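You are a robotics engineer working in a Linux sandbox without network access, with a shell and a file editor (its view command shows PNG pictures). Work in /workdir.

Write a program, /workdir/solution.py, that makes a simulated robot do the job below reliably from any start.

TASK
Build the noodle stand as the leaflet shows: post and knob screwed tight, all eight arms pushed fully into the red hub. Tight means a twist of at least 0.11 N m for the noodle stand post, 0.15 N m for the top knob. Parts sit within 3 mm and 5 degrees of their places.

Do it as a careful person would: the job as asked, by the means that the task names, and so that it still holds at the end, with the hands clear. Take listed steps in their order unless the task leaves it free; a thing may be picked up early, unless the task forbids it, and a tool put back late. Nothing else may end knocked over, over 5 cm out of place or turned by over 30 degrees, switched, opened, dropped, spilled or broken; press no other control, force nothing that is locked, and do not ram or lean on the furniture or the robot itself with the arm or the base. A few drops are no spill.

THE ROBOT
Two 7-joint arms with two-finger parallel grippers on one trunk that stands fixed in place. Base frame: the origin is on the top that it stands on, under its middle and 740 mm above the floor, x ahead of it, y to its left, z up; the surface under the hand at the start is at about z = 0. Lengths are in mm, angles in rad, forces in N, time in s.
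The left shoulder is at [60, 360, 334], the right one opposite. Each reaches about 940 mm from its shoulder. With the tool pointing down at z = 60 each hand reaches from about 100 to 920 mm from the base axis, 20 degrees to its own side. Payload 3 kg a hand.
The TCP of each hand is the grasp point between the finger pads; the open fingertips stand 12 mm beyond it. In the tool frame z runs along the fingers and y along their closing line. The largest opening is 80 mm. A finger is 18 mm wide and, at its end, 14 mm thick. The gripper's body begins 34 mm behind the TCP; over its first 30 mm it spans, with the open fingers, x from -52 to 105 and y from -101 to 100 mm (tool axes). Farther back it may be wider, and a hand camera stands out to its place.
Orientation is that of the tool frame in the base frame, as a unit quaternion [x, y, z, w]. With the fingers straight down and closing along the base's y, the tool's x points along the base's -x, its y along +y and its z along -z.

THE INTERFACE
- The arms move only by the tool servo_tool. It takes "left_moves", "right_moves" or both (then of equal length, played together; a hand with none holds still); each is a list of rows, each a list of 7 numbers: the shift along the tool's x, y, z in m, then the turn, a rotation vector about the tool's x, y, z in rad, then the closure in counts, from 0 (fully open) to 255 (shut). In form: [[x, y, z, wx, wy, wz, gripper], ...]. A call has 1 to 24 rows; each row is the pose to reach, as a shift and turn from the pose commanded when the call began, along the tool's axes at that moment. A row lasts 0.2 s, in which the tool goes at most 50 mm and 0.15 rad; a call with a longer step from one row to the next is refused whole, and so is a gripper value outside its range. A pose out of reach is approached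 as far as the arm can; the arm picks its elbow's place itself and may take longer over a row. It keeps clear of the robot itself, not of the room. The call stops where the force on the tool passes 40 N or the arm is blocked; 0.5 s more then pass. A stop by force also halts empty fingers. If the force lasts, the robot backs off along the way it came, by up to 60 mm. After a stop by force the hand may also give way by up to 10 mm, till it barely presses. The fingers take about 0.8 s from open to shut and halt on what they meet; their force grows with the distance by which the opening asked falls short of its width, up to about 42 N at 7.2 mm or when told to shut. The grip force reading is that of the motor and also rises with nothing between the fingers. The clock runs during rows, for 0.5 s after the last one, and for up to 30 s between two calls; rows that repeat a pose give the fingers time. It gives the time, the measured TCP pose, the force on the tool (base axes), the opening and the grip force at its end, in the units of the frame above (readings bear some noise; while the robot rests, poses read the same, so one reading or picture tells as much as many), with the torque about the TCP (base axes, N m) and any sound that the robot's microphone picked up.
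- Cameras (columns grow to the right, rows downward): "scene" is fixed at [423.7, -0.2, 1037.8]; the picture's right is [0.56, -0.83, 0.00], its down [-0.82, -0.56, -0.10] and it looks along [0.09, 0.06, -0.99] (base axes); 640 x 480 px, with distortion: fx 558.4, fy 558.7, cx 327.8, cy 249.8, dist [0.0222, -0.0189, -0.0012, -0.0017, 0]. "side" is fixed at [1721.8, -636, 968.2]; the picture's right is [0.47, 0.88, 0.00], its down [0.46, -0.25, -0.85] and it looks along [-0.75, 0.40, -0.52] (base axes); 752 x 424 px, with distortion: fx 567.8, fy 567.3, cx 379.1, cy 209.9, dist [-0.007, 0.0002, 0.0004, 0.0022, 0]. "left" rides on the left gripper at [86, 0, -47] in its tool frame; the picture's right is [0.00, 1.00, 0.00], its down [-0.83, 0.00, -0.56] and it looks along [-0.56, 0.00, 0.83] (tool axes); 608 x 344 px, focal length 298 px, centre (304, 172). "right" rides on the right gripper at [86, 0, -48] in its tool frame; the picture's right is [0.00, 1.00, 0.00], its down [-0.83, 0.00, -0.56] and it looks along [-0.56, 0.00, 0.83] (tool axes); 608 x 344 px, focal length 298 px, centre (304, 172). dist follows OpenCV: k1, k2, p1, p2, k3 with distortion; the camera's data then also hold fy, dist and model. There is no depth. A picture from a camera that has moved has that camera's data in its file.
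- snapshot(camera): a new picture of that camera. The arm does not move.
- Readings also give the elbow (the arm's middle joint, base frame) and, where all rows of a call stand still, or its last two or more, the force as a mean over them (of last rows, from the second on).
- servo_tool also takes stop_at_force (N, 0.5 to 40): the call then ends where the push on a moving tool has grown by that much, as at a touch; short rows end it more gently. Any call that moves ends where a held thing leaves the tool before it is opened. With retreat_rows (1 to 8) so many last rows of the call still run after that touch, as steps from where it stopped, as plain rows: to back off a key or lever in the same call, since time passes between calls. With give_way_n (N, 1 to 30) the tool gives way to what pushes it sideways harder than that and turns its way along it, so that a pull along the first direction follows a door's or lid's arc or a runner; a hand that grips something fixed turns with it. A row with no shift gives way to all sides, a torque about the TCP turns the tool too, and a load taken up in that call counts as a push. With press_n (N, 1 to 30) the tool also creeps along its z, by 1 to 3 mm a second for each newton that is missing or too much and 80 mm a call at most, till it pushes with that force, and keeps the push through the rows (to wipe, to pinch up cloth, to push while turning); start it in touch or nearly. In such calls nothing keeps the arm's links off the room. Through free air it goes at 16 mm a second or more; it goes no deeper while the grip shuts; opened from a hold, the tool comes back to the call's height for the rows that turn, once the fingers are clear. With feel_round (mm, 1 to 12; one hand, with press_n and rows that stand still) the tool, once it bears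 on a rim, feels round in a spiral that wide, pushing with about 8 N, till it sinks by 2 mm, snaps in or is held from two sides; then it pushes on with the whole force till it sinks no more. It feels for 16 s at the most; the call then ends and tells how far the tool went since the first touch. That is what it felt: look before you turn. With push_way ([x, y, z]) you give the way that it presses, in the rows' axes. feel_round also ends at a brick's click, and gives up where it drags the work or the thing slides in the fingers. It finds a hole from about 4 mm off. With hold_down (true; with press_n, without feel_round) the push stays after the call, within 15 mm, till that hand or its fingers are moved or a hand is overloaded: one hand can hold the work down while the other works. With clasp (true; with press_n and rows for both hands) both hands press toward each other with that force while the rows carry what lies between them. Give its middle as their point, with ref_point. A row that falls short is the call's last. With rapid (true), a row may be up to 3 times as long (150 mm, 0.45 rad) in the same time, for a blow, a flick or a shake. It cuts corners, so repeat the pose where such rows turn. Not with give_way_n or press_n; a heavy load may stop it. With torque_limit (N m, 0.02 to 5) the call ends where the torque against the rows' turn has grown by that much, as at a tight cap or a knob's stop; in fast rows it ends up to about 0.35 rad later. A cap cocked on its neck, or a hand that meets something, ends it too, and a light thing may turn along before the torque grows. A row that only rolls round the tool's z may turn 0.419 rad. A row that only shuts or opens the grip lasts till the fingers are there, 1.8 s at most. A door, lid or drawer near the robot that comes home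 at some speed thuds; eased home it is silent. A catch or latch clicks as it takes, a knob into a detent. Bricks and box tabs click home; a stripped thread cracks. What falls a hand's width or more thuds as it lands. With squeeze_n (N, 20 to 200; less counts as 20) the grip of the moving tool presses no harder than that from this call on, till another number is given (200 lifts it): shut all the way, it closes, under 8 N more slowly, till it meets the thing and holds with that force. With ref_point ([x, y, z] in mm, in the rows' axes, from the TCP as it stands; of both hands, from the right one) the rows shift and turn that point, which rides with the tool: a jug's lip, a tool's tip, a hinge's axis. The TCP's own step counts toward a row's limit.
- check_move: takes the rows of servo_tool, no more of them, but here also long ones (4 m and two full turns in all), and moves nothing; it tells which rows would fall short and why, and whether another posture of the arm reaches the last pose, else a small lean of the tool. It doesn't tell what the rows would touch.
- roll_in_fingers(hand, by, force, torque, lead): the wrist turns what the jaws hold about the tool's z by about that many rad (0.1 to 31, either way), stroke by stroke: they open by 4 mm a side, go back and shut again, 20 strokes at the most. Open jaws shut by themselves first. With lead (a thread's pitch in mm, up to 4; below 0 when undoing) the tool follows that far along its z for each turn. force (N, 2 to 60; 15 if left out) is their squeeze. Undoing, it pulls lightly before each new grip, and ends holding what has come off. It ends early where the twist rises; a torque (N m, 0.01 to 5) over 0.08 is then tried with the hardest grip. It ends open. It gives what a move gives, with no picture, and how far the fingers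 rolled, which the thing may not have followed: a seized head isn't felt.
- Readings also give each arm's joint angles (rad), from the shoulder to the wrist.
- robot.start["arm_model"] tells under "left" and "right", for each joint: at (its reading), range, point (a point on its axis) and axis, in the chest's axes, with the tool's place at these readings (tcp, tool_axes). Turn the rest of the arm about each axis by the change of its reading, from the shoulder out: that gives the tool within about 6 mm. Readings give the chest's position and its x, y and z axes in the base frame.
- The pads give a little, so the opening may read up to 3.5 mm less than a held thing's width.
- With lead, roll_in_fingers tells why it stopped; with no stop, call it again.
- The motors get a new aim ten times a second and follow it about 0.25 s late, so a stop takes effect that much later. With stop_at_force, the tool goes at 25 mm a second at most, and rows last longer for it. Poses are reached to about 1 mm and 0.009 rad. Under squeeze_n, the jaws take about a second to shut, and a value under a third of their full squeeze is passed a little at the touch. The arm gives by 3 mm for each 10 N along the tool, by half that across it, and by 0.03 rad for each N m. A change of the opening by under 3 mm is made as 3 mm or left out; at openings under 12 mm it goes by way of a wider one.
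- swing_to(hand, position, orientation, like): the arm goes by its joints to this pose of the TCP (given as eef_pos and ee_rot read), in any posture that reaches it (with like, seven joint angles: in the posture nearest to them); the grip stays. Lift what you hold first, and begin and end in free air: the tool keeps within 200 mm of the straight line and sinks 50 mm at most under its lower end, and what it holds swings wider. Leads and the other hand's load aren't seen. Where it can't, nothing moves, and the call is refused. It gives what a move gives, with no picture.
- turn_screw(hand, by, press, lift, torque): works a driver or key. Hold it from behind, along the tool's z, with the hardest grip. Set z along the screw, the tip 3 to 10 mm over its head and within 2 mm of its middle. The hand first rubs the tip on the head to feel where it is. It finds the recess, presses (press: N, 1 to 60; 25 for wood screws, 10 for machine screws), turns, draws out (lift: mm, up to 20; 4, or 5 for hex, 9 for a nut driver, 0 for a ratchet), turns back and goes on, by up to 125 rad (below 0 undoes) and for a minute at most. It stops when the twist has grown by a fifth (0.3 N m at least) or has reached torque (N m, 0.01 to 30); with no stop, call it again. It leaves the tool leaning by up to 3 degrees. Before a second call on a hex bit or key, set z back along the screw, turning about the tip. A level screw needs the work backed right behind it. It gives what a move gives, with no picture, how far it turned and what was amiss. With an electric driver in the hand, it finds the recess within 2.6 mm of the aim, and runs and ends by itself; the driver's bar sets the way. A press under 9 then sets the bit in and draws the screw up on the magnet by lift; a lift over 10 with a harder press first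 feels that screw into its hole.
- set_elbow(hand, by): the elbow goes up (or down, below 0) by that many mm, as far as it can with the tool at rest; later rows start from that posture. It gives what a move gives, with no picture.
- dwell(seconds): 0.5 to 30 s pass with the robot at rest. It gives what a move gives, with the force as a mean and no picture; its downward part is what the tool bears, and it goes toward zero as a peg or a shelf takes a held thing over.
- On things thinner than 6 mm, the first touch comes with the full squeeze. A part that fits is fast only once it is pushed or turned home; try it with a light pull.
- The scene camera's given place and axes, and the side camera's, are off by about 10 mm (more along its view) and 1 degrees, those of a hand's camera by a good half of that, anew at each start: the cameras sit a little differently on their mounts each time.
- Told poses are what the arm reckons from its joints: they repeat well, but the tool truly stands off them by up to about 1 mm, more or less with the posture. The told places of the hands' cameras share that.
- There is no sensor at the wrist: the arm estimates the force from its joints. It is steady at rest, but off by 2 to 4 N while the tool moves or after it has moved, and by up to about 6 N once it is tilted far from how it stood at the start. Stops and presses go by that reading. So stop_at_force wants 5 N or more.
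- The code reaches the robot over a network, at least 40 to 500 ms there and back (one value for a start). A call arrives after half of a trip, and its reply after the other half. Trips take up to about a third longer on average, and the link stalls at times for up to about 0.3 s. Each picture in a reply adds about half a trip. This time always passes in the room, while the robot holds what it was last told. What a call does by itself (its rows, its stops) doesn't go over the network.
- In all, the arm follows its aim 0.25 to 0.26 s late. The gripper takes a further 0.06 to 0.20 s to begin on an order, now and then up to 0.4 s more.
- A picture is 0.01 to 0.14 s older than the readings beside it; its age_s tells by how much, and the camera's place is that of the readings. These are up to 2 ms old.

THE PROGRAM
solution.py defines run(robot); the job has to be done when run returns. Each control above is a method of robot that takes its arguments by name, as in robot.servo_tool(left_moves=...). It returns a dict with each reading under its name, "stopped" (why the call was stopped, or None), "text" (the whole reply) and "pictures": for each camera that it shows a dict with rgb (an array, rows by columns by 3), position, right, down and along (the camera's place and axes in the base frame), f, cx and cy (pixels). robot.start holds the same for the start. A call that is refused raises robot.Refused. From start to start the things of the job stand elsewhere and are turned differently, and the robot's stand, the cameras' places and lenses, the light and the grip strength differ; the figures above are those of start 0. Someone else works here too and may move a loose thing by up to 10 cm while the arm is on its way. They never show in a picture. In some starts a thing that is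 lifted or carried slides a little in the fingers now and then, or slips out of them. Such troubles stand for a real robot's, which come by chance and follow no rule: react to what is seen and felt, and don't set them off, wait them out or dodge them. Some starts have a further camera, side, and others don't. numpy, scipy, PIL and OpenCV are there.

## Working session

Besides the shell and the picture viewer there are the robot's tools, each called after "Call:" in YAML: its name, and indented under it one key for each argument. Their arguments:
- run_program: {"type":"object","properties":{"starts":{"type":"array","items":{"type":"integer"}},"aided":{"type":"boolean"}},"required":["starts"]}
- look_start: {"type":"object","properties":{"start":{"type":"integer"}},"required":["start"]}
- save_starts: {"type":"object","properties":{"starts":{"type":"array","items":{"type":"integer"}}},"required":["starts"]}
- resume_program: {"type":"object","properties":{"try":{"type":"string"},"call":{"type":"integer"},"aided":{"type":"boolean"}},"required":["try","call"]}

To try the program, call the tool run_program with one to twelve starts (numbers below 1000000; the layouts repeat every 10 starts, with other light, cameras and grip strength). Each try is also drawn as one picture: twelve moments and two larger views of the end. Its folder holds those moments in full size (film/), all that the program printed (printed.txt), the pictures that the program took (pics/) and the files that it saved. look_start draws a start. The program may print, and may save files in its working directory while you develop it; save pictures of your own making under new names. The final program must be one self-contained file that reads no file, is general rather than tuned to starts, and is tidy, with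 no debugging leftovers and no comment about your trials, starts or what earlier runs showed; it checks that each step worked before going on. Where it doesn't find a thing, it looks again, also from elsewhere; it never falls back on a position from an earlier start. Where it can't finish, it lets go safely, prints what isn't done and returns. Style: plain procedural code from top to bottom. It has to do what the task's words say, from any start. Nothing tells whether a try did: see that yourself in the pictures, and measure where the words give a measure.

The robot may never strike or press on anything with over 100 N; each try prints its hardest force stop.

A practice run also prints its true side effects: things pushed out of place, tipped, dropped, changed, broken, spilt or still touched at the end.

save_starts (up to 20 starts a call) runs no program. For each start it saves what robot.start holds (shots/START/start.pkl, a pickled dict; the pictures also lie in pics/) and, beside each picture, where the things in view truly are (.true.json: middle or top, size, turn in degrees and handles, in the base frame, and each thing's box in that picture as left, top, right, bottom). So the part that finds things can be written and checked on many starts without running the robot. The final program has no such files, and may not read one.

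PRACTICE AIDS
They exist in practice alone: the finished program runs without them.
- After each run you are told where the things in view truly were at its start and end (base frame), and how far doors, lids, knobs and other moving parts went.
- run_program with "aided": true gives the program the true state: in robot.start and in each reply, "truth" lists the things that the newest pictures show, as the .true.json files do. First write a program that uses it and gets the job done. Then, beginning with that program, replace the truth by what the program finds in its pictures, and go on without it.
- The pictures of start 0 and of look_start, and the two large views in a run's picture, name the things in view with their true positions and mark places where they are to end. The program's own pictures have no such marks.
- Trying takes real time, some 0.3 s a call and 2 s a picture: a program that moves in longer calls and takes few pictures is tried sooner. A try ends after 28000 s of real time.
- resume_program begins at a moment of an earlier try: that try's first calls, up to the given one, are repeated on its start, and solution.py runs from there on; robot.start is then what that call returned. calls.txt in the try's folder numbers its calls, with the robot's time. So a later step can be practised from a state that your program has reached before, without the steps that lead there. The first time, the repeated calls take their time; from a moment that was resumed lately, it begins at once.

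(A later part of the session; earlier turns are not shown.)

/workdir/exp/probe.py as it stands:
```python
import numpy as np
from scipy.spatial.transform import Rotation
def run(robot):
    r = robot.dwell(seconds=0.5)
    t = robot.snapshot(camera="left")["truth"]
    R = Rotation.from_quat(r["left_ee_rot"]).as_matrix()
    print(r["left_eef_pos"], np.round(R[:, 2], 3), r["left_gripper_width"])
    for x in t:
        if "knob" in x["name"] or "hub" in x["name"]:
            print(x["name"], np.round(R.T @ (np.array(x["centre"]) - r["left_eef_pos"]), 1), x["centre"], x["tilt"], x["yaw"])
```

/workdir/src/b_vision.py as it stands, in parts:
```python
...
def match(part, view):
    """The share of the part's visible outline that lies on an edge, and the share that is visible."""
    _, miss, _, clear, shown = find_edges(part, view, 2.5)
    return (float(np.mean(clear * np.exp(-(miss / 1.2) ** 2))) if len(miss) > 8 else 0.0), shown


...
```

```bash
cd /workdir && cat src/f_arms.py src/dev.py; cat res.sh sm.sh ctx.sh
```

```text
# ---------------------------------------------------------------- arms

def hole_azimuth(hole):
    return azimuth_of(bot.stand.R[:, 0]) + hole * 45 * DEG


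def seated_arm(hole):
    """An arm that is fully in its hole, where it droops a little."""
    way = toward(hole_azimuth(hole))
    axis = unit(0.04 * UP - way)
    return make_part("arm", bot.stand.p + HUB_FACE * way - (ARM_HALF - TENON) * axis, axes(axis, UP))


def butt_offsets(arm, views):
    """For each view that shows the arm's butt end, how much farther out it lies than it should."""
    for view in views:
        points, miss, slope, clear, _ = find_edges(arm, view, 8)
        rate = -slope @ arm.R[:, 2]
        end = ((points - arm.p) @ arm.R[:, 2] < 1 - ARM_HALF) & (rate * np.linalg.norm(arm.p - view.p) > 0.35 * view.f)
        if end.any():
            yield np.median(np.where(clear[end] > 0.5, miss[end] / rate[end], TENON))


def see_arm(hole, views):
    """Tells how well an arm fits what the views show at a hole, and how far it stands out."""
    seated = seated_arm(hole)
    views = [covered(view, bot.stand, on_stand("knob", KNOB_MIDDLE)) for view in views]
    seen = fit(seated, views, (3, 3, 0.5), (0.005, 0.005, 0.04))
    seen.p += seen.R[:, 2] * ((seated.p - seen.p) @ seen.R[:, 2])
    return np.mean([match(seen, view)[0] for view in views]), min(butt_offsets(seen, views), default=0.0)


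def count_arms(hand):
    """Looks at the stand from two sides and notes, for each filled hole, how far its arm stands out."""
    first, place = look_over(hand, 110), bot.stand.p
    views = [first, look_over(hand, 40)]
    first.p = first.p + bot.stand.p - place
    seen = {hole: see_arm(hole, views) for hole in range(8)}
    bot.arms = {hole: gap for hole, (score, gap) in seen.items() if score > 0.45}
    dbg("count", [(hole, round(score, 2), round(float(gap), 1)) for hole, (score, gap) in seen.items()])
    inserted()


def next_holes():
    """The free holes that complete the first cross, or else all free holes."""
    free = [hole for hole in range(8) if hole not in bot.arms]
    return [hole for hole in free if all((hole - other) % 2 == 0 for other in bot.arms)] or free


def room_for(hand, p, R, angle=0.0):
    """How far a hand that points down at p, and its wrist, keep from the stand, were that turned by the angle."""
    points = np.array([bot.stand.p + HUB_FACE * toward(n * 45 * DEG) for n in range(8)]
                      + [bot.stand.p + r * toward(hole_azimuth(hole) - angle)
                         for hole in bot.arms for r in range(50, 190, 15)])
    x, y, _ = ((points - p) @ pointing_down(azimuth_of(R[:, 0]))).T
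    ahead, aside, _ = ((points - p + 207 * R[:, 2]) @ pointing_down(outward(hand, p))).T
    return min(np.maximum(abs(x - 25) - 85, abs(y) - 102).min(),
               np.maximum(abs(ahead + 98) - 63, abs(aside * SIDE[hand] - 22) - 110).min(), 15.0)


def make_room(hand, part):
    """Turns the stand if one of its arms lies in the way of the hand that is to come down on a part."""
    p, R, _ = grip_pose(hand, part)
    for _ in range(4 if bot.arms else 0):
        angle = max(np.arange(0, 360, 5) * DEG, key=lambda turn: room_for(hand, p, R, turn))
        dbg("room", room_for(hand, p, R), angle / DEG, room_for(hand, p, R, angle))
        if room_for(hand, p, R, angle) < -10:
            raise Setback(f"the {part.kind} lies too near the stand")
        if room_for(hand, p, R, angle) < room_for(hand, p, R) + 8:
            return
        turn_stand(hand, angle)
        count_arms(hand)


def entry_turn(holder):
    """How far the way into the hub has to turn from straight across the holding hand for the other one to reach."""
    hand, away = OTHER[holder], outward(holder, bot.stand.p)
    turns = SIDE[hand] * np.arange(0, 37, 4) * DEG
    return min(turns, key=lambda turn: max(710, shoulder_distance(hand, bot.stand.p + 180 * toward(away + turn))))


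def present_hole(holder, wanted):
    """Turns one of the wanted holes to where the other hand can get at it, and gives that hole."""
    for _ in range(6):
        count_arms(holder)
        goal = outward(holder, bot.stand.p) + entry_turn(holder)
        angles = {hole: (hole_azimuth(hole) - goal + 7 * DEG) % (2 * math.pi) - 7 * DEG for hole in wanted()}
        if not angles:
            raise Setback("the stand's arms are not as they were")
        hole = min(angles, key=angles.get)
        if angles[hole] < 7 * DEG:
            return hole
        turn_stand(holder, angles[hole])
    raise Setback("the stand does not turn")


def hold_stand(holder):
    """Grips the knob with the hand leaning back as far as its wrist allows, which leaves room for the other one."""
    p = flat(bot.stand.p) + KNOB_HEAD * UP
    away = toward(outward(holder, p))
    R = axes(away * math.tan((28 + shoulder_distance(holder, p) / 30) * DEG) - UP, UP)
    grip(holder, 70)
    swing(holder, p - 55 * away + 95 * UP, R)
    if not can_reach(holder, p, R):
        dbg("backing off")
        place = aim(OTHER[holder])[0]
        move(OTHER[holder], place + 45 * unit(flat(place - p)), within=25)
    move(holder, p - 30 * R[:, 2], R)
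    move(holder, p, R)
    grip(holder, 0)
    check_grip(holder, "knob")


def leave_stand(holder):
    grip(holder, 70)
    p, R = aim(holder)
    move(holder, p - 60 * R[:, 2] + 45 * UP, within=25)


def side_view(hand):
    """The other hand's view of the arm before its hole, set right by the hub; gives how well that shows, too."""
    view = covered(look(OTHER[hand]), on_stand("knob", KNOB_MIDDLE), *map(seated_arm, bot.arms))
    hub = fit(bot.stand, [view], (2, 2, 2), FIXED, (6, 4, 3, 2, 2))
    dbg("side", hub, hub.p - bot.stand.p)
    view.hidden += finger_hulls(hand, view)
    view.p = view.p + bot.stand.p - hub.p
    return in_tool_axes(view, hand), hub.score


def top_view(hand):
    """The holding hand's view of the arm before its hole; wood does not show against the foot."""
    view = look(OTHER[hand])
    see_stand(view)
    return in_tool_axes(covered(view, on_stand("foot", 0)), hand)


def has_tipped(hand):
    """Whether the arm has tipped in the fingers so far that it would pass under the hub; it looks thinner then."""
    held = bot.held[hand]
    seen = fit(held, [top_view(hand)], (1, 3, 0.3), (0.02, 0.2, 0.02), (7, 5, 3, 2, 2))
    dbg("droop", point_on(seen, ARM_HALF)[2] - point_on(held, ARM_HALF)[2], seen.score)
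    return abs(point_on(seen, ARM_HALF)[2] - point_on(held, ARM_HALF)[2]) > 13 + 4 * abs(bot.variation)


def before_hole(hand, hole, tip, above=0):
    """The tool's pose with the held arm in line with the hole and its tip that far from the hub's middle."""
    azimuth = hole_azimuth(hole)
    p = bot.stand.p + (tip + ARM_HALF) * toward(azimuth) + (above + int(bot.variation / 2)) * UP
    return carry_pose(hand, p, -toward(azimuth), pointing_down(azimuth))


def line_up(hand, hole):
    """Brings the arm before its hole while the other hand watches from the side, and gives that hand's view.

    A low view tells the arm's height best; a higher one helps against glare or a background like wood.
    """
    holder = OTHER[hand]
    target = bot.stand.p + 50 * toward(hole_azimuth(hole))
    across = outward(holder, bot.stand.p) + SIDE[holder] * 105 * DEG + entry_turn(holder) / 2
    for elevation, least_score in ((20, 0.62), (34, 0.58), (42, 0.55), (28, 0.45)):
        move(holder, *look_pose(target, across, (elevation + 2 * bot.variation) * DEG, 330), within=25)
        if elevation == 20:
            rise(hand, HUB_MIDDLE + 55)
            move(hand, *before_hole(hand, hole, 100, 55))
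        for tip in (100, 92):
            move(hand, *before_hole(hand, hole, tip))
            view, hub_score = side_view(hand)
            held = held_pose(hand, [view], 1)
            if min(held.score, hub_score + 0.15) < least_score:
                break
            bot.held[hand] = held
        else:
            return view
    raise Setback("the arm is not seen from the side")


def slide_in(hand, hole):
    """Lines the held arm up with a hole, has the other hand hold the stand, and pushes the arm home."""
    def tip_distance():
        return np.linalg.norm(flat(point_on(carried(hand), ARM_HALF) - bot.stand.p))

    side = line_up(hand, hole)
    hold_stand(OTHER[hand])
    move(hand, *before_hole(hand, hole, 40))
    fit_held(hand, [side, top_view(hand)], 3)
    dbg("front", point_on(carried(hand), ARM_HALF) - bot.stand.p)
    move(hand, *before_hole(hand, hole, 34))
    travel(hand, *before_hole(hand, hole, 19), step=1.5, stop_at_force=7)
    dbg("entered", tip_distance())
    if tip_distance() > 23 or has_tipped(hand):
        move(hand, *before_hole(hand, hole, 92))
        leave_stand(OTHER[hand])
        raise Setback("the arm does not go into the hole")
    push_home(hand, hole, before_hole(hand, hole, SEAT - 4)[0])
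    dbg("pushed", tip_distance())
    let_go(hand, 40)


def push_home(hand, hole, p):
    """Pushes toward the hub, to p and a little farther if need be, till the hand feels the arm seated."""
    way = toward(hole_azimuth(hole))
    R = aim(hand)[1]
    for farther in (0, 2, 4, 6):
        stopped = travel(hand, p - farther * way, R, step=2)
        dbg("push", farther, np.array(bot.reading[hand + "_contact_force"]) @ way)
        if stopped or np.array(bot.reading[hand + "_contact_force"]) @ way > 6:
            return


def push_butt(hand, hole):
    """Pushes an arm that sits in its hole home with the shut fingers."""
    way, R = toward(hole_azimuth(hole)), pointing_down(hole_azimuth(hole))
    touch = bot.stand.p + (SEAT + 2 * ARM_HALF + 9) * way - 6 * UP
    set_opening(hand, 0)
    go_over(hand, touch + 25 * way, R)
    push_home(hand, hole, touch - 3 * way)
    move(hand, touch + 25 * way, R)
    set_opening(hand, 40)


def mount_arm():
    if len(bot.arms) == 8:
        return
    bring_back()
    hand = fetch("arm")
    holder, p = OTHER[hand], aim(hand)[0]
    away = flat(p - bot.stand.p)
    move(hand, p + max(0, 325 - np.linalg.norm(away)) * unit(away), within=25)
    hole = present_hole(holder, next_holes)
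    slide_in(hand, hole)
    rise(hand, HUB_MIDDLE + 50)
    park(hand)
    view = look(holder)
    see_stand(view)
    score = see_arm(hole, [view])[0]
    dbg("mounted", hole, score)
    inserted()
    leave_stand(holder)
    if score < 0.45:
        raise Setback("the arm did not stay in its hole")
    bot.arms[hole] = 0.0


def standing_out():
    """The holes whose arms seem to stand out; an arm that was felt to be home a second time is doubted less."""
    return [hole for hole, gap in bot.arms.items() if gap > (4.0 if hole in bot.pushed_again else 1.9)]


def check_arms():
    """Tells whether all eight arms are fully in; if one stands out, pushes it home."""
    park("right")
    count_arms("left")
    suspects = standing_out()
    if suspects:
        hole = present_hole("left", lambda: suspects)
        hold_stand("left")
        push_butt("right", hole)
        bot.pushed_again.add(hole)
        park("right")
        leave_stand("left")
    return len(bot.arms) == 8 and not suspects


# ================================================================ development only
import pickle, os, sys, time, traceback
np.set_printoptions(precision=2, suppress=True, linewidth=170)
DEV = SimpleNamespace(calls=0, truth={}, t0=0, views=[])


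LOG = open("log.txt", "w", buffering=1)


def log(*args):
    print(*args, file=LOG)


def _fmt(a):
    if isinstance(a, SimpleNamespace) and hasattr(a, "kind"):
        return f"<{a.kind} {np.round(a.p, 1).tolist()} " + (f"yaw{azimuth_of(a.R[:, 0]) / DEG:.1f}" if a.kind in ("hub", "crown") and a.R[2, 2] > .999 else f"z{np.round(a.R[:, 2], 3).tolist()}") + f" s{a.score:.2f}>"
    if isinstance(a, (list, tuple)):
        return "[" + ", ".join(map(_fmt, a)) + "]"
    if isinstance(a, float):
        return f"{a:.3f}"
    return str(a)


def dbg(*args):
    log(f"@{DEV.calls}", *map(_fmt, args))


def truth(*names):
    for t in DEV.truth:
        if any(n in t["name"] for n in names):
            log("      truth", t["name"], t["centre"], t["yaw"], t["tilt"], t["foot_top_z"])


class Spy:
    def __init__(self, robot):
        self._r, self.start, self.Refused = robot, robot.start, robot.Refused

    def __getattr__(self, name):
        def call(**kw):
            r = getattr(self._r, name)(**kw)
            DEV.calls += 1
            DEV.truth = r.get("truth", DEV.truth)
            y = {k: t["yaw"] for t in r.get("truth", []) for k in ("foot", "post", "knob") if k in t["name"] and t["tilt"] < 5}
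            if len(y) == 3 and "knob" in getattr(bot, "placed", ()):
                rel = round(wrap(y["post"] - y["foot"], 360)), round(wrap(y["knob"] - y["post"], 360))
                if rel != getattr(DEV, "rel", None):
                    log(f"@{DEV.calls} REL {rel[0]} {rel[1]}")
                DEV.rel = rel
            for h in HANDS:
                if h + "_joint angles" in r:
                    q = np.array(r[h + "_joint angles"])
                    lim = np.array(bot.robot.start["arm_model"][h]["range"])
                    m = np.minimum(q - lim[:, 0], lim[:, 1] - q)
                    if (h + "_moves" in kw or kw.get("hand") == h) and (m.min() < 0.08 or abs(q[2]) > 0.9):
                        log(f"@{DEV.calls} EDGE {h} j{m.argmin() + 1} {m.min():.2f} q3 {q[2]:.2f} in",
                            *[f.name for f in traceback.extract_stack()[-6:-1] if f.name not in ("play", "travel", "move")])
            if name == "snapshot":
                pic = r["pictures"][kw["camera"]]
                log(f"   {DEV.calls} snap {kw['camera']}")
                os.makedirs("meta", exist_ok=True)
                pickle.dump((kw["camera"], pic, {k: v for k, v in bot.reading.items() if k not in ("pictures", "truth", "arm_model")},
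                             dict(bot.mount), dict(bot.shift), r.get("truth"), dict(bot.camera)), open(f"meta/{DEV.calls:03d}.pkl", "wb")) if KEEP_VIEWS else None
            elif "time_s" in r:
                for h in HANDS:
                    if h + "_moves" in kw or kw.get("hand") == h or name == "dwell":
                        extra = [l for l in r["text"].split("\n") if l and not l.startswith(("left_", "right_", "chest", "time_s", "left joints", "right joints"))]
                        opts = {k: v for k, v in kw.items() if not k.endswith("_moves") and k not in ("push_way", "position", "orientation", "like")} if name == "servo_tool" else name
                        log(f"   {DEV.calls} {r['time_s']} {h[0]}{len(kw.get(h + '_moves', []))} {r[h + '_eef_pos']} F{r[h + '_contact_force']} T{r[h + '_wrist_torque']}"
                              f" w{r[h + '_gripper_width']} q{r[h + '_joint angles'][2]},{r[h + '_joint angles'][4]},{r[h + '_joint angles'][5]},{r[h + '_joint angles'][6]}", opts or "", "|", " / ".join(extra)[:330])
            return r
        return call


def checkpoint(tag):
    state = {k: v for k, v in vars(bot).items() if k not in ("robot", "reading")}
    pickle.dump((state, DEV.calls, bot.robot.start["arm_model"]), open(f"state_{tag}.pkl", "wb"))
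    dbg("CHECKPOINT", tag)


def restore(robot, path):
    state, DEV.calls, model = pickle.load(open(path, "rb"))
    vars(bot).update(state)
    if bot.stand.kind == "hub":
        bot.stand.kind = "crown"
    bot.robot = Spy(robot)
    bot.robot.start = {**robot.start, "arm_model": model}
    bot.reading = robot.start
    if "left_eef_pos" not in robot.start:
        bot.reading = bot.robot.dwell(seconds=0.5)
        DEV.calls -= 1


KEEP_VIEWS = True


def inserted():
    hub = [t for t in DEV.truth if 'hub' in t['name']]
    if not hub:
        return
    c, out = np.array(hub[0]['centre']), []
    for t in DEV.truth:
        if 'drying' in t['name'] and t['centre'][2] > 100:
            d = np.array(t['centre']) - c
            out.append(f"az{azimuth_of(d) / DEG:.1f} r{np.hypot(*d[:2]):.1f} z{t['centre'][2]:.0f} t{t['tilt']}")
    log("      ARMS hub", c, hub[0]['yaw'], hub[0]['tilt'], "|", "; ".join(out))


def in_truth(hand):
    p, R = pose(hand)
    near = [t for t in DEV.truth if bot.held[hand].kind in t['name'].replace('arm hub', 'hub') and np.linalg.norm(t['centre'] - p) < 110]
    near.sort(key=lambda t: np.linalg.norm(t['centre'] - carried(hand).p))
    return f"TRUE {np.round(R.T @ (near[0]['centre'] - p), 1)} t{near[0]['tilt']}" if near else ""


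real_run = run


def resume(robot, path, first):
    def skip():
        pass
    restore(robot, path)
    globals()["wake"] = lambda robot: None
    keep = checkpoint
    globals()["checkpoint"] = lambda tag: keep(tag) if tag > first else None
    for name in ("survey", "mount_post", "mount_hub", "mount_knob")[:first]:
        globals()[name] = skip
    real_run(robot)
#!/bin/bash
# res.sh RUN STEP : build a resume from checkpoint STEP of RUN
d=$(ls -d /workdir/runs/$1*)
cat > /workdir/exp/res.py <<E
def run(robot):
    resume(robot, "$d/state_$2.pkl", $2)
E
cd /workdir && python3 build.py dev exp/res.py; basename $d; grep "CHECKPOINT $2\$" $d/log.txt
#!/bin/bash
# sm.sh RUN : one-line summaries
for d in /workdir/runs/$1*; do echo "== $(basename $d) last: $(grep CHECKPOINT $d/log.txt | tail -1)  pecks $(grep -c ' peck ' $d/log.txt) entries $(grep -c ' entered ' $d/log.txt) pushes $(grep -c ' pushed ' $d/log.txt) butts $(grep -c ' butt' $d/log.txt)"
grep -E "SETBACK|refused" $d/log.txt | cut -c1-${2:-170} | head -8
grep ARMS $d/log.txt | tail -1 | sed -e 's/az[-0-9.]* //g' -e 's/ *ARMS//'; done
for d in /workdir/runs/$1*; do echo -n "$(basename $d): back $(grep -c 'backing off' $d/log.txt) reach $(grep -c 'of reach' $d/log.txt) EDGE:"; grep EDGE $d/log.txt | awk '{k=$3" "($5<0.08?$4:"q3")" "$(NF-1)"/"$NF; c[k]++} END{for(k in c) printf " %s x%d;",k,c[k]}'; echo; done
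#!/bin/bash
# ctx.sh RUN K N [W]: N lines before the K-th setback
f=$(ls -d /workdir/runs/$1*)/log.txt
n=$(grep -n SETBACK $f | sed -n "$2p" | cut -d: -f1)
sed -n "$((n-$3)),$((n+${5:-0}))p" $f | grep -v ' snap ' | sed -e 's/ T\[[^]]*\]//' | cut -c1-${4:-330}
```

```bash
cd /workdir && ls runs | tail -22; d=runs/062_start9078; ls $d; cat $d/printed.txt; sed -n 170,235p $d/calls.txt | cut -c1-200
```

```text
052_start69
053_start69
054_start69
055_start69
056_start69
057_start69
058_start69
059_start69
060_start69
061_start48
062_start10079
062_start1070
062_start2071
062_start3072
062_start4073
062_start5074
062_start6075
062_start7076
062_start8077
062_start9078
063_start4073
063_start9078
calls.txt
film
film.png
pics
printed.txt
solution.py
setback: the views of the foot do not agree
setback: the knob does not go over the stud
setback: the knob does not go over the stud
setback: the arm does not go into the hole
the stand is built
170 266.7 s servo_tool
171 268.4 s servo_tool
172 270.2 s servo_tool
173 271.7 s servo_tool
174 272.9 s servo_tool
175 274.8 s swing_to
176 274.9 s snapshot
177 277.8 s swing_to
178 278.0 s snapshot
179 280.7 s swing_to
180 281.6 s servo_tool
181 281.8 s snapshot
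182 284.3 s servo_tool
183 284.4 s snapshot
184 286.2 s servo_tool
185 290.6 s swing_to
186 292.1 s servo_tool
187 292.9 s servo_tool
188 293.1 s snapshot
189 294.3 s servo_tool
190 294.4 s snapshot
191 295.4 s servo_tool
192 297.9 s servo_tool
193 298.7 s servo_tool
194 300.0 s servo_tool
195 300.8 s servo_tool
196 301.0 s snapshot
197 302.8 s servo_tool
198 309.5 s swing_to
199 309.7 s snapshot
200 310.0 s snapshot
201 311.7 s servo_tool
202 311.8 s snapshot
203 312.8 s servo_tool
204 315.9 s servo_tool
205 316.7 s servo_tool
206 316.9 s snapshot
207 318.3 s servo_tool
208 318.4 s snapshot
209 319.4 s servo_tool
210 322.5 s servo_tool
211 323.3 s servo_tool
212 323.5 s snapshot
213 324.4 s servo_tool
214 324.6 s snapshot
215 325.7 s servo_tool
216 328.8 s servo_tool
217 329.6 s servo_tool
218 329.8 s snapshot
219 330.7 s servo_tool
220 330.9 s snapshot
221 331.9 s servo_tool
222 334.9 s servo_tool
223 335.8 s servo_tool
224 335.9 s snapshot
225 336.9 s servo_tool
226 337.0 s snapshot
227 338.0 s servo_tool
228 341.1 s servo_tool
229 341.9 s servo_tool
230 342.1 s snapshot
231 343.0 s servo_tool
232 343.2 s snapshot
233 344.2 s servo_tool
234 347.2 s servo_tool
235 348.1 s servo_tool
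```

```bash
cd /workdir && for d in runs/063*; do echo $d; cat $d/printed.txt; done; ls runs/062_start9078/pics | sed -n 20,60p | tr '\n' ' '; cat off.py | head -60; cat mont.py
```

```text
runs/063_start4073
setback: the left hand was stopped: stopped in row 1 (left hand): the held thing left the tool; the commanded pose is now the measured one
setback: the hub is no longer where it was
the stand is built
runs/063_start9078
the stand is built
019_left.png 021_left.json 021_left.png 028_scene.json 028_scene.png 031_left.json 031_left.png 034_left.json 034_left.png 036_left.json 036_left.png 039_left.json 039_left.png 041_left.json 041_left.png 044_left.json 044_left.png 050_right.json 050_right.png 052_right.json 052_right.png 055_right.json 055_right.png 057_right.json 057_right.png 060_right.json 060_right.png 062_right.json 062_right.png 066_scene.json 066_scene.png 069_right.json 069_right.png 081_right.json 081_right.png 083_right.json 083_right.png 089_right.json 089_right.png 091_right.json 091_right.png """offline helpers: from off import *"""
import glob,pickle,os,sys
os.chdir('/workdir')
for f in sorted(glob.glob('/workdir/src/[a-z]_*.py')): exec(open(f).read())
_cwd=os.getcwd(); os.makedirs('/tmp/offl',exist_ok=True); os.chdir('/tmp/offl'); exec(open('/workdir/src/dev.py').read()); os.chdir(_cwd)
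log=print
def load(run,n):
    d=glob.glob(f'runs/{run}*')[0]
    cam,pic,rd,mount,shift,tr,bot.camera=pickle.load(open(f'{d}/meta/{n:03d}.pkl','rb')); bot.told={}
    bot.reading,bot.mount,bot.shift=rd,mount,shift; DEV.truth=tr or []
    bot.robot=SimpleNamespace(snapshot=lambda camera:{'pictures':{camera:pic}})
    v=look(cam) if cam in HANDS else make_view(pic); v.hand=cam; v.raw=pic['rgb']; return v
def in_tool(v):
    p,R=pose(v.hand); return SimpleNamespace(**{**vars(v),'p':R.T@(v.p-p),'R':R.T@v.R})
def draw(v,parts,k=3,crop=None,img=None,reach=2.5):
    im=cv2.resize(np.ascontiguousarray(v.raw[...,::-1]) if img is None else np.clip(img*3+60,0,255).astype(np.uint8)[...,None].repeat(3,2),None,fx=k,fy=k,interpolation=cv2.INTER_CUBIC)
    for part in parts:
        pts,miss,sl,clear,_=find_edges(part,v,reach)
        for q,m,c in zip(project(v,pts),miss,clear):
            col=(0,255,0) if abs(m)<.6 and c>.5 else (0,255,255) if c>.5 else (255,0,0)
            cv2.circle(im,tuple(np.round((q+.5)*k-.5).astype(int).tolist()),1,col,-1)
    for h in v.hidden: cv2.polylines(im,[np.round((h[1]+.5)*k).astype(np.int32)],True,(255,0,255),1)
    if crop: im=im[crop[1]*k:crop[3]*k,crop[0]*k:crop[2]*k]
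    return im
def save(ims,f='v/a.png',cols=None):
    cols=cols or len(ims); H=max(i.shape[0] for i in ims); W=max(i.shape[1] for i in ims)
    ims=[np.pad(i,((0,H-i.shape[0]),(0,W-i.shape[1]),(0,0))) for i in ims]; ims+=[ims[0]*0]*(-len(ims)%cols)
    cv2.imwrite(f,np.vstack([np.hstack(ims[i:i+cols]) for i in range(0,len(ims),cols)]))
import sys,cv2,numpy as np
def mont(ims,cols,out):
    h=max(i.shape[0] for i in ims); w=max(i.shape[1] for i in ims)
    rows=(len(ims)+cols-1)//cols
    M=np.zeros((rows*h,cols*w,3),np.uint8)
    for k,i in enumerate(ims):
        M[(k//cols)*h:(k//cols)*h+i.shape[0],(k%cols)*w:(k%cols)*w+i.shape[1]]=i
    cv2.imwrite(out,M)
if __name__=='__main__':
    out=sys.argv[1]; cols=int(sys.argv[2]); sc=float(sys.argv[3])
    ims=[]
    for f in sys.argv[4:]:
        i=cv2.resize(cv2.imread(f),None,fx=sc,fy=sc,interpolation=cv2.INTER_CUBIC if sc>1 else cv2.INTER_AREA)
        cv2.putText(i,f[-28:],(3,12),0,0.45,(0,255,255),1)
        ims.append(i)
    mont(ims,cols,out)
```

```bash
cd /workdir && cp exp/probe.py solution.py && python3 mont.py v/a.png 3 0.8 runs/062_start9078/pics/{190,196,200,202,206,212}_left.png 2>&1 || ls runs/062_start9078/pics | grep png | sed -n 30,50p
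```

```text
[ WARN:0@0.008] global loadsave.cpp:275 findDecoder imread_('runs/062_start9078/pics/190_left.png'): can't open/read file: check file path/integrity
Traceback (most recent call last):
  File "/workdir/mont.py", line 13, in <module>
    i=cv2.resize(cv2.imread(f),None,fx=sc,fy=sc,interpolation=cv2.INTER_CUBIC if sc>1 else cv2.INTER_AREA)
cv2.error: OpenCV(4.12.0) /io/opencv/modules/imgproc/src/resize.cpp:4208: error: (-215:Assertion failed) !ssize.empty() in function 'resize'

091_right.png
098_right.png
1004_left.png
1006_left.png
1010_left.png
1017_left.png
1019_left.png
1023_left.png
1025_left.png
102_right.png
1031_left.png
1034_right.png
1036_right.png
1039_right.png
1046_right.png
1048_right.png
1053_right.png
1055_right.png
1064_right.png
1067_right.png
106_left.png
```

Call:
resume_program:
  try: "062_start9078"
  call: 203
  aided: true

```text
start 9078: the program ran to its end; ended at 314 s after 2 calls; force stops 0; side effects: nt knob is still touched; picture: runs/064_start9078/film.png
truly, at the start (base frame, mm): noodle stand foot middle [572.0, -128.0, 20.0], turned 1.0 degrees; arm hub middle [430.0, -10.0, 22.0], turned -52.0 degrees; drying arm middle [625.0, -430.0, 23.0], turned -2.0 degrees; drying arm middle [583.0, -428.0, 23.0], turned -2.0 degrees; drying arm middle [541.0, -427.0, 23.0], turned -2.0 degrees; drying arm middle [499.0, -425.0, 23.0], turned -2.0 degrees; drying arm middle [621.0, 101.0, 23.0], turned 180.0 degrees; drying arm middle [579.0, 101.0, 23.0], turned 180.0 degrees; drying arm middle [537.0, 101.0, 23.0], turned 180.0 degrees; drying arm middle [495.0, 101.0, 23.0], turned 180.0 degrees; noodle stand post middle [438.0, -432.0, 30.0], turned -2.0 degrees; top knob middle [674.0, 152.0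, 19.0], turned -26.0 degrees; right noodle board middle [515.0, 105.0, 11.0], turned 90.0 degrees; left noodle board middle [519.0, -430.0, 13.0], turned 88.0 degrees; noodle stand leaflet middle [183.0, -57.0, 133.0], turned 89.0 degrees
truly, at the end (base frame, mm): noodle stand foot middle [573.0, -128.0, 20.0], turned -29.0 degrees; arm hub middle [574.0, -127.0, 199.0], turned 44.0 degrees; drying arm middle [624.0, -430.0, 23.0], turned -2.0 degrees; drying arm middle [582.0, -428.0, 23.0], turned -2.0 degrees; drying arm middle [540.0, -427.0, 23.0], turned -2.0 degrees; drying arm middle [498.0, -425.0, 23.0], turned -2.0 degrees; drying arm middle [621.0, 101.0, 23.0], turned 180.0 degrees; drying arm middle [579.0, 101.0, 23.0], turned 180.0 degrees; drying arm middle [537.0, 101.0, 23.0], turned 180.0 degrees; drying arm middle [495.0, 101.0, 23.0], turned 180.0 degrees; noodle stand post middle [573.0, -127.0, 126.0], turned -165.0 degrees; top knob middle [578.0, -121.0, 240.0], turned -157.0 degrees; right noodle board middle [515.0, 105.0, 11.0], turned 90.0 degrees; left noodle board middle [518.0, -430.0, 13.0], turned 88.0 degrees; small yellow t-shirt middle [167.0, -630.0, 38.0], its own corners (two of the hem, then the upper outer ends) [[166.0, -618.0, 27.0], [153.0, -636.0, 5.0], [226.0, -652.0, 5.0], [85.0, -670.0, 7.0]], the middle of its top edge [160.0, -691.0, 5.0], 18% lying open; ironing basket middle [170.0, -637.0, 23.0], turned 180.0 degrees
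[574.3, -126.1, 251.0] [-0.283 -0.316 -0.905] 30.4
arm hub [-21.2  -1.6  47.5] [574.0, -127.0, 199.0] 0 44.0
top knob [-10.4   0.    7.3] [578.0, -121.0, 240.0] 26 -157.0
```

```bash
cd /workdir && cp final_v2.py solution.py; ls runs/062_start9078/pics | grep png | sort -n | sed -n 28,60p | tr '\n' ' '; cat runs/062_start9078/pics/$(ls runs/062_start9078/pics | grep json | sort -n | sed -n 45p)
```

```text
083_right.png 089_right.png 091_right.png 098_right.png 102_right.png 106_left.png 117_left.png 118_left.png 121_left.png 170_left.png 172_left.png 176_left.png 178_left.png 183_left.png 186_left.png 192_left.png 195_left.png 196_left.png 199_left.png 207_left.png 210_left.png 213_left.png 215_left.png 221_left.png 223_left.png 229_left.png 233_left.png 234_left.png 236_left.png 240_left.png 242_left.png 246_left.png 248_left.png {"position": [575.8, -40.0, 314.6], "right": [0.9998, -0.0216, -0.0005], "down": [-0.0175, -0.8246, 0.5654], "along": [-0.0126, -0.5652, -0.8249], "f": 297.5, "cx": 304.0, "cy": 172.0, "age_s": 0.027}
```

```bash
cd /workdir && python3 mont.py v/a.png 3 0.9 runs/062_start9078/pics/{207,210,213,215,221,223,229,233,234}_left.png
```

```text
(no output)
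```

View /workdir/v/a.png

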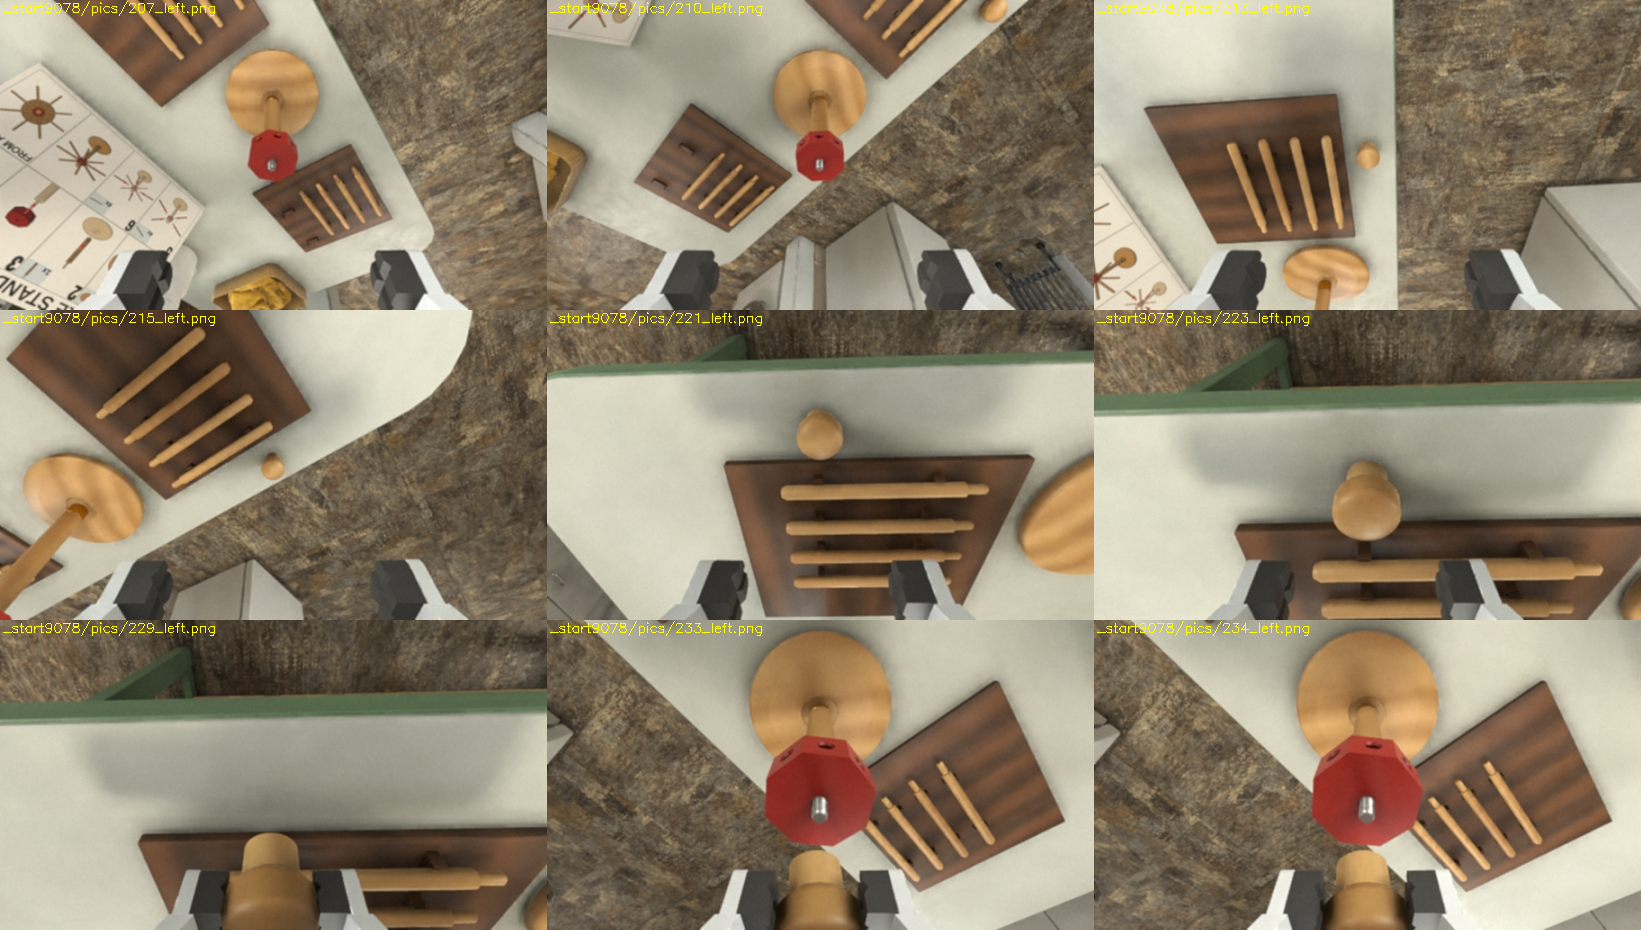

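```bash
cd /workdir && cat > t17.py <<'E'
import glob,re,numpy as np,os
for f in sorted(glob.glob('runs/0[3-6]*/log.txt')):
    last={}
    for l in open(f):
        m=re.match(r'@(\d+) held <(\w+) (\[[^\]]*\]) (\S+.*?) s[\d.]+> -> <\w+ (\[[^\]]*\]) (.*?) s([\d.]+)> TRUE \[([^\]]*)\] t(\d+)',l)
        if not m: continue
        k=m[2]; g=np.array(eval(m[3])); s=np.array(eval(m[5])); t=np.array(m[8].split(),float)
        if np.linalg.norm(t-g)>3.5 and np.linalg.norm(t-last.get(k,np.ones(3)*999))>2.5:
            print(f[5:18],m[1],k,'guess',g,'true',t,'t',m[9],'seen',s,m[6],m[7])
        last[k]=t
E
python3 t17.py | cut -c1-200 | tail -70
```

```text
045_start32/l 70 post guess [ 0.4 -0.1 86. ] true [-0.   0.4 65.9] t 0 seen [ 0.7 -0.3 84.2] z[-0.011, -0.004, -1.0] 0.52
045_start34/l 53 post guess [0. 0. 0.] true [-17.   -0.5  -0.9] t 90 seen [ 0.  -0.8 -3. ] z[-1.0, 0.004, -0.022] 0.71
045_start34/l 70 post guess [ 1. -0. 86.] true [ 0.8 -0.2 66.7] t 0 seen [ 0.3 -0.2 85.8] z[-0.008, -0.004, -1.0] 0.53
045_start34/l 181 knob guess [ 0.6 -1.3  8. ] true [-4.3 -1.1  8.2] t 4 seen [-2.2 -1.8  6.8] z[0.084, 0.036, -0.996] 0.91
045_start34/l 522 arm guess [-35.3  -0.2   2. ] true [-36.   -0.    5.5] t 85 seen [-35.6  -0.3   4.5] z[-0.996, 0.011, 0.094] 0.94
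045_start34/l 708 arm guess [-36.3  -0.2  -1. ] true [-37.    0.8   4.9] t 84 seen [-36.9  -0.1   4.3] z[-0.996, 0.012, 0.084] 0.95
045_start40/l 53 post guess [ 0.6 -0.  -0.1] true [-19.8  -1.2   0.3] t 90 seen [ 0.4 -1.2 -1.2] z[-1.0, 0.007, -0.016] 0.75
045_start40/l 71 post guess [-0.4  0.2 86. ] true [-0.3 -0.5 65.8] t 0 seen [-0.7 -0.1 85.5] z[-0.004, -0.0, -1.0] 0.61
045_start40/l 502 arm guess [-37.4   0.    1.2] true [-37.6  -1.6   6.4] t 83 seen [-37.2  -0.3   6. ] z[-0.993, 0.015, 0.12] 0.59
045_start41/l 52 post guess [0.6 0.  0.1] true [-20.1  -0.7  -0. ] t 90 seen [ 0.6 -0.9 -1.6] z[-1.0, 0.006, -0.019] 0.75
045_start41/l 69 post guess [ 0.2  0.1 86. ] true [ 0.3 -0.3 65.9] t 0 seen [-0.1 -0.  86.1] z[-0.003, -0.002, -1.0] 0.60
045_start46/l 81 post guess [-0.5  0.  -0.1] true [-16.9   1.7  -0.3] t 90 seen [-0.5  0.7 -1.2] z[-1.0, 0.001, -0.001] 0.66
045_start46/l 99 post guess [ 0.5  0.1 86. ] true [ 0.2  0.1 65.9] t 0 seen [-0.1 -0.  85.6] z[-0.006, -0.002, -1.0] 0.55
045_start46/l 276 arm guess [-34.    0.5  -0.7] true [-37.9   1.2   0.8] t 89 seen [-35.7   0.5   1. ] z[-1.0, 0.001, -0.016] 0.60
045_start46/l 341 arm guess [-34.4   0.5  -0.3] true [-37.8   1.    0.4] t 90 seen [-36.4   0.6   0.9] z[-1.0, 0.001, -0.021] 0.64
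045_start46/l 443 arm guess [-35.8   0.    0.4] true [-32.5   2.1   0.5] t 90 seen [-33.1   0.5  -0.4] z[-1.0, -0.001, -0.013] 0.83
047_start32/l 53 post guess [0.1 0.  0.7] true [-20.6  -0.2   1.3] t 90 seen [ 0.3  0.1 -0.2] z[-1.0, 0.007, -0.01] 0.74
047_start32/l 71 post guess [ 0.2 -0.2 86. ] true [ 0.2  0.1 66.6] t 0 seen [ 0.3 -0.4 86.5] z[-0.0, 0.0, -1.0] 0.52
047_start40/l 53 post guess [ 0.2  0.  -0. ] true [-20.4  -1.7   0.1] t 90 seen [ 0.2 -1.2 -0.8] z[-1.0, 0.002, -0.019] 0.77
047_start40/l 71 post guess [ 0.1  0.1 86. ] true [-0.1  0.4 64.5] t 1 seen [-0.4  0.3 84.9] z[-0.002, -0.002, -1.0] 0.62
047_start40/l 601 arm guess [-37.   -0.7  -0.4] true [-36.8   0.7   2.9] t 88 seen [-35.9  -0.8   0.9] z[-0.998, 0.003, 0.058] 0.59
047_start40/l 810 arm guess [-36.    0.   -0.5] true [-37.6  -1.4   4.5] t 85 seen [-37.4  -0.6  -1.1] z[-1.0, 0.008, 0.016] 0.79
047_start40/l 832 arm guess [-37.4  -0.6  -1.1] true [-36.5   1.1   5.1] t 87 seen [-36.   -0.4   4.7] z[-0.996, 0.006, 0.084] 0.47
047_start41/l 52 post guess [-0.3  0.   0.3] true [-19.6  -0.6   0.8] t 90 seen [-0.1 -0.8 -1.7] z[-1.0, 0.009, -0.029] 0.75
047_start41/l 70 post guess [ 0.4  0.1 86. ] true [ 1.1  0.3 66.4] t 1 seen [-0.1 -0.2 86.5] z[0.0, -0.002, -1.0] 0.61
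047_start41/l 707 arm guess [-36.2  -0.6  -0.8] true [-36.3   1.8   2.9] t 86 seen [-36.   -0.5   3. ] z[-0.998, 0.002, 0.061] 0.49
047_start43/l 53 post guess [ 0.2  0.  -0.5] true [-20.3   0.6  -0. ] t 90 seen [ 0.6 -0.4 -0.6] z[-1.0, -0.004, 0.003] 0.80
047_start43/l 70 post guess [ 0.7  0.2 86. ] true [ 1.2  0.6 67.6] t 0 seen [ 0.2  0.3 86.3] z[0.002, -0.001, -1.0] 0.58
047_start44/l 53 post guess [ 0.2 -0.  -0.3] true [-20.3   0.7  -1. ] t 90 seen [ 0.3  0.5 -1.7] z[-1.0, -0.0, 0.006] 0.69
047_start44/l 71 post guess [-0.  -0.1 86. ] true [-0.3  0.  65.4] t 0 seen [ 0.2 -0.3 85.6] z[0.001, 0.004, -1.0] 0.63
047_start45/l 54 post guess [ 0.  -0.  -0.2] true [-20.6  -0.9   1. ] t 90 seen [ 0.  -1.4  0.1] z[-1.0, 0.0, 0.003] 0.88
047_start45/l 71 post guess [-0.4  0.1 86. ] true [-0.4 -0.4 64.8] t 0 seen [-0.1  0.3 84.2] z[-0.001, -0.0, -1.0] 0.58
047_start45/l 501 arm guess [-37.7  -0.6  -0.5] true [-38.2   1.2   5.5] t 85 seen [-38.1  -0.6   4.6] z[-0.999, 0.002, 0.053] 0.78
048_start32/l 53 post guess [0.3 0.  0.2] true [-18.8  -0.7   0.8] t 90 seen [ 0.8  0.3 -1. ] z[-1.0, 0.004, -0.013] 0.70
048_start32/l 70 post guess [ 0.7 -0.3 86. ] true [ 0.4 -0.8 66.3] t 0 seen [ 0.7 -0.8 84. ] z[-0.015, 0.004, -1.0] 0.54
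048_start47/l 53 post guess [-0.1 -0.   0. ] true [-18.2  -0.1  -0.1] t 90 seen [-0.   0.  -0.7] z[-1.0, 0.001, -0.011] 0.76
048_start47/l 70 post guess [-0.   0.2 86. ] true [ 0.   0.1 66.2] t 0 seen [-0.3  0.4 83.3] z[-0.007, 0.002, -1.0] 0.57
048_start47/l 386 arm guess [-36.1   0.5   1.6] true [-36.9   1.3   5.5] t 83 seen [-35.5   0.4   6. ] z[-0.994, -0.001, 0.105] 0.85
048_start47/l 448 arm guess [-34.9   0.1  -0.9] true [-37.7   1.4   0.8] t 89 seen [-36.4   0.2   1.9] z[-1.0, -0.001, -0.002] 0.86
048_start47/l 772 arm guess [-36.5   0.2  -0.4] true [-36.3  -0.1   5.1] t 85 seen [-36.6   0.2   4.4] z[-0.998, 0.008, 0.063] 0.87
048_start48/l 53 post guess [ 0.6 -0.   0. ] true [-18.2  -0.2  -0.7] t 90 seen [ 0.1 -0.2 -1.4] z[-1.0, 0.003, 0.003] 0.80
048_start48/l 71 post guess [-0.6 -0.2 86. ] true [-0.9  0.8 66.1] t 0 seen [-1.1  0.2 85.3] z[-0.002, 0.0, -1.0] 0.59
048_start49/l 53 post guess [ 0.4 -0.  -0.1] true [-18.7  -0.5  -0.7] t 90 seen [ 0.4 -0.9 -1.4] z[-1.0, 0.001, -0.009] 0.81
048_start49/l 71 post guess [-0.  -0.2 86. ] true [ 0.7 -0.8 66.8] t 1 seen [ 0.8 -0.7 82.8] z[-0.008, 0.004, -1.0] 0.56
048_start50/l 54 post guess [-0.   0.   0.3] true [-17.    0.1   0.5] t 90 seen [ 0.1 -0.2 -0.7] z[-1.0, 0.002, -0.012] 0.63
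048_start50/l 71 post guess [ 0.6  0.2 86. ] true [ 0.4  0.2 66.4] t 1 seen [ 0.  -0.1 85.7] z[-0.004, -0.006, -1.0] 0.60
048_start50/l 282 arm guess [-38.    0.    0.3] true [-34.2  -0.9  -1.2] t 89 seen [-34.3  -0.1  -1.6] z[-1.0, 0.003, 0.023] 0.77
048_start50/l 362 arm guess [-38.3   0.    0.2] true [-34.3   0.1  -1.1] t 88 seen [-34.4  -0.   -1.9] z[-1.0, 0.004, 0.019] 0.76
048_start50/l 442 arm guess [-37.5   0.    0. ] true [-33.6  -0.4  -1.2] t 89 seen [-33.4  -0.1  -1.6] z[-1.0, 0.003, 0.025] 0.71
048_start50/l 522 arm guess [-37.6   0.   -0.1] true [-33.7  -0.6  -1.2] t 89 seen [-33.9  -0.1  -1.5] z[-1.0, 0.003, 0.019] 0.59
048_start51/l 52 post guess [ 0.4 -0.   0.2] true [-18.3   0.   -0.8] t 90 seen [ 1.3 -1.4 -2.6] z[-0.999, -0.007, -0.035] 0.60
048_start51/l 69 post guess [ 0.5  0.  86. ] true [ 0.7  0.2 66.6] t 0 seen [-0.1  1.  85.9] z[0.002, -0.003, -1.0] 0.64
048_start51/l 924 arm guess [-35.5  -0.4  -2.3] true [-36.8   1.8   0.3] t 89 seen [-35.5  -0.4  -2.5] z[-0.998, 0.002, 0.059] 0.44
048_start52/l 54 post guess [0.2 0.  0.1] true [-16.4   0.7   0.3] t 90 seen [-0.1  0.5 -1.1] z[-1.0, 0.0, -0.004] 0.64
048_start52/l 71 post guess [ 1.   0.1 86. ] true [ 1.4 -0.6 66.2] t 0 seen [ 0.5 -0.5 85.6] z[-0.003, -0.002, -1.0] 0.62
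048_start53/l 54 post guess [ 0.2 -0.  -0.4] true [-21.6  -1.3   0.8] t 90 seen [ 0.2 -1.  -1.1] z[-1.0, 0.003, -0.01] 0.79
048_start53/l 72 post guess [ 0.1  0.2 86. ] true [ 0.4  0.8 67. ] t 0 seen [-0.1 -0.1 86.7] z[-0.008, -0.002, -1.0] 0.56
050_start69/l 54 post guess [-0.3  0.  -0.2] true [-20.9  -1.4  -0. ] t 90 seen [-0.3 -0.7 -1.5] z[-1.0, 0.005, -0.003] 0.84
050_start69/l 57 post guess [-0.3 -0.7 -1.5] true [-19.8  -1.7  -3.1] t 1 seen [-0.3 -1.1 -1.9] z[-1.0, -0.007, -0.017] 0.78
050_start69/l 71 post guess [-0.4  0.4 86. ] true [ 0.4  0.5 65.7] t 0 seen [ 0.2  0.3 84.8] z[-0.007, -0.006, -1.0] 0.53
063_start4073 53 post guess [ 0.4 -0.   0.5] true [-16.7   0.4  -0.2] t 90 seen [ 0.2 -0.2 -1.1] z[-1.0, 0.001, -0.0] 0.67
063_start4073 70 post guess [ 0.4  0.1 86. ] true [-0.1  0.3 66. ] t 1 seen [-0.7 -0.4 85.3] z[-0.002, -0.003, -1.0] 0.59
063_start4073 134 hub guess [-0.4  0.   3.4] true [-0.5  0.3 47.7] t 1 seen [-1.6 -0.5  6.2] z[-0.06, -0.002, -0.998] 0.52
063_start4073 402 arm guess [-34.2  -0.1   0.1] true [-37.5   1.7   4.5] t 85 seen [-35.8  -0.2   4.4] z[-0.997, -0.001, 0.076] 0.77
063_start4073 464 arm guess [-35.3  -0.1   0.2] true [-38.    1.4   5.4] t 85 seen [-36.9  -0.1   5.5] z[-0.997, -0.003, 0.071] 0.78
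063_start9078 53 post guess [ 0.3 -0.  -0.1] true [-17.1  -0.1  -0.4] t 90 seen [ 0.1 -0.  -1.4] z[-1.0, 0.005, -0.011] 0.70
063_start9078 71 post guess [ 0.3  0.  86. ] true [-0.1 -0.2 65.8] t 1 seen [-0.5 -0.2 86.8] z[0.006, 0.001, -1.0] 0.54
063_start9078 350 arm guess [-34.8  -0.1  -0.4] true [-38.7   0.9   2.2] t 89 seen [-36.7   0.    1.3] z[-1.0, -0.0, -0.003] 0.65
063_start9078 412 arm guess [-35.2  -0.1  -0.5] true [-38.8   1.2   0.6] t 89 seen [-37.    0.    0.7] z[-1.0, -0.004, -0.003] 0.70
063_start9078 474 arm guess [-34.   -0.1   0. ] true [-37.8   0.9   4.1] t 87 seen [-35.9  -0.1   4.1] z[-0.999, -0.006, 0.043] 0.69
```

```bash
cd /workdir && cat > t17.py <<'E'
import glob,re,numpy as np,os
n={}
for f in sorted(glob.glob('runs/0[2-6]*/log.txt')):
    last={}
    for l in open(f):
        m=re.match(r'@(\d+) held <(\w+) (\[[^\]]*\]) (\S+.*?) s[\d.]+> -> <\w+ (\[[^\]]*\]) (.*?) s([\d.]+)> TRUE \[([^\]]*)\] t(\d+)',l)
        if not m: continue
        k=m[2]; g=np.array(eval(m[3])); s=np.array(eval(m[5])); t=np.array(m[8].split(),float)
        if k=='post': t=t+((20,0,0) if abs(g[2])<30 else (0,0,20))
        n.setdefault(k,set()).add(f)
        if np.linalg.norm(t-g)>{'arm':7,'post':4.5}.get(k,2.8) and np.linalg.norm(t-last.get(k,np.ones(3)*999))>2.5:
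            print(f[5:18],m[1],k,'guess',g,'true',t.round(1),'t',m[9],'seen',s,m[6],m[7])
        last[k]=t
print({k:len(v) for k,v in n.items()})
E
python3 t17.py | cut -c1-200 | tail -40
```

```text
035_start5/lo 118 post guess [ 4.3 -0.7 78.2] true [ 4.9  0.4 86.1] t 0 seen [ 7.  -0.5 77.2] z[-0.12, -0.005, -0.993] 0.52
045_start34/l 181 knob guess [ 0.6 -1.3  8. ] true [-4.3 -1.1  8.2] t 4 seen [-2.2 -1.8  6.8] z[0.084, 0.036, -0.996] 0.91
047_start44/l 328 knob guess [-0.7 -0.2 16. ] true [-0.5 -0.8 19.1] t 90 seen [-1.  -0.  19.7] z[-0.025, -0.004, 1.0] 0.95
063_start4073 134 hub guess [-0.4  0.   3.4] true [-0.5  0.3 47.7] t 1 seen [-1.6 -0.5  6.2] z[-0.06, -0.002, -0.998] 0.52
{'arm': 50, 'post': 47, 'hub': 46, 'knob': 48}
```

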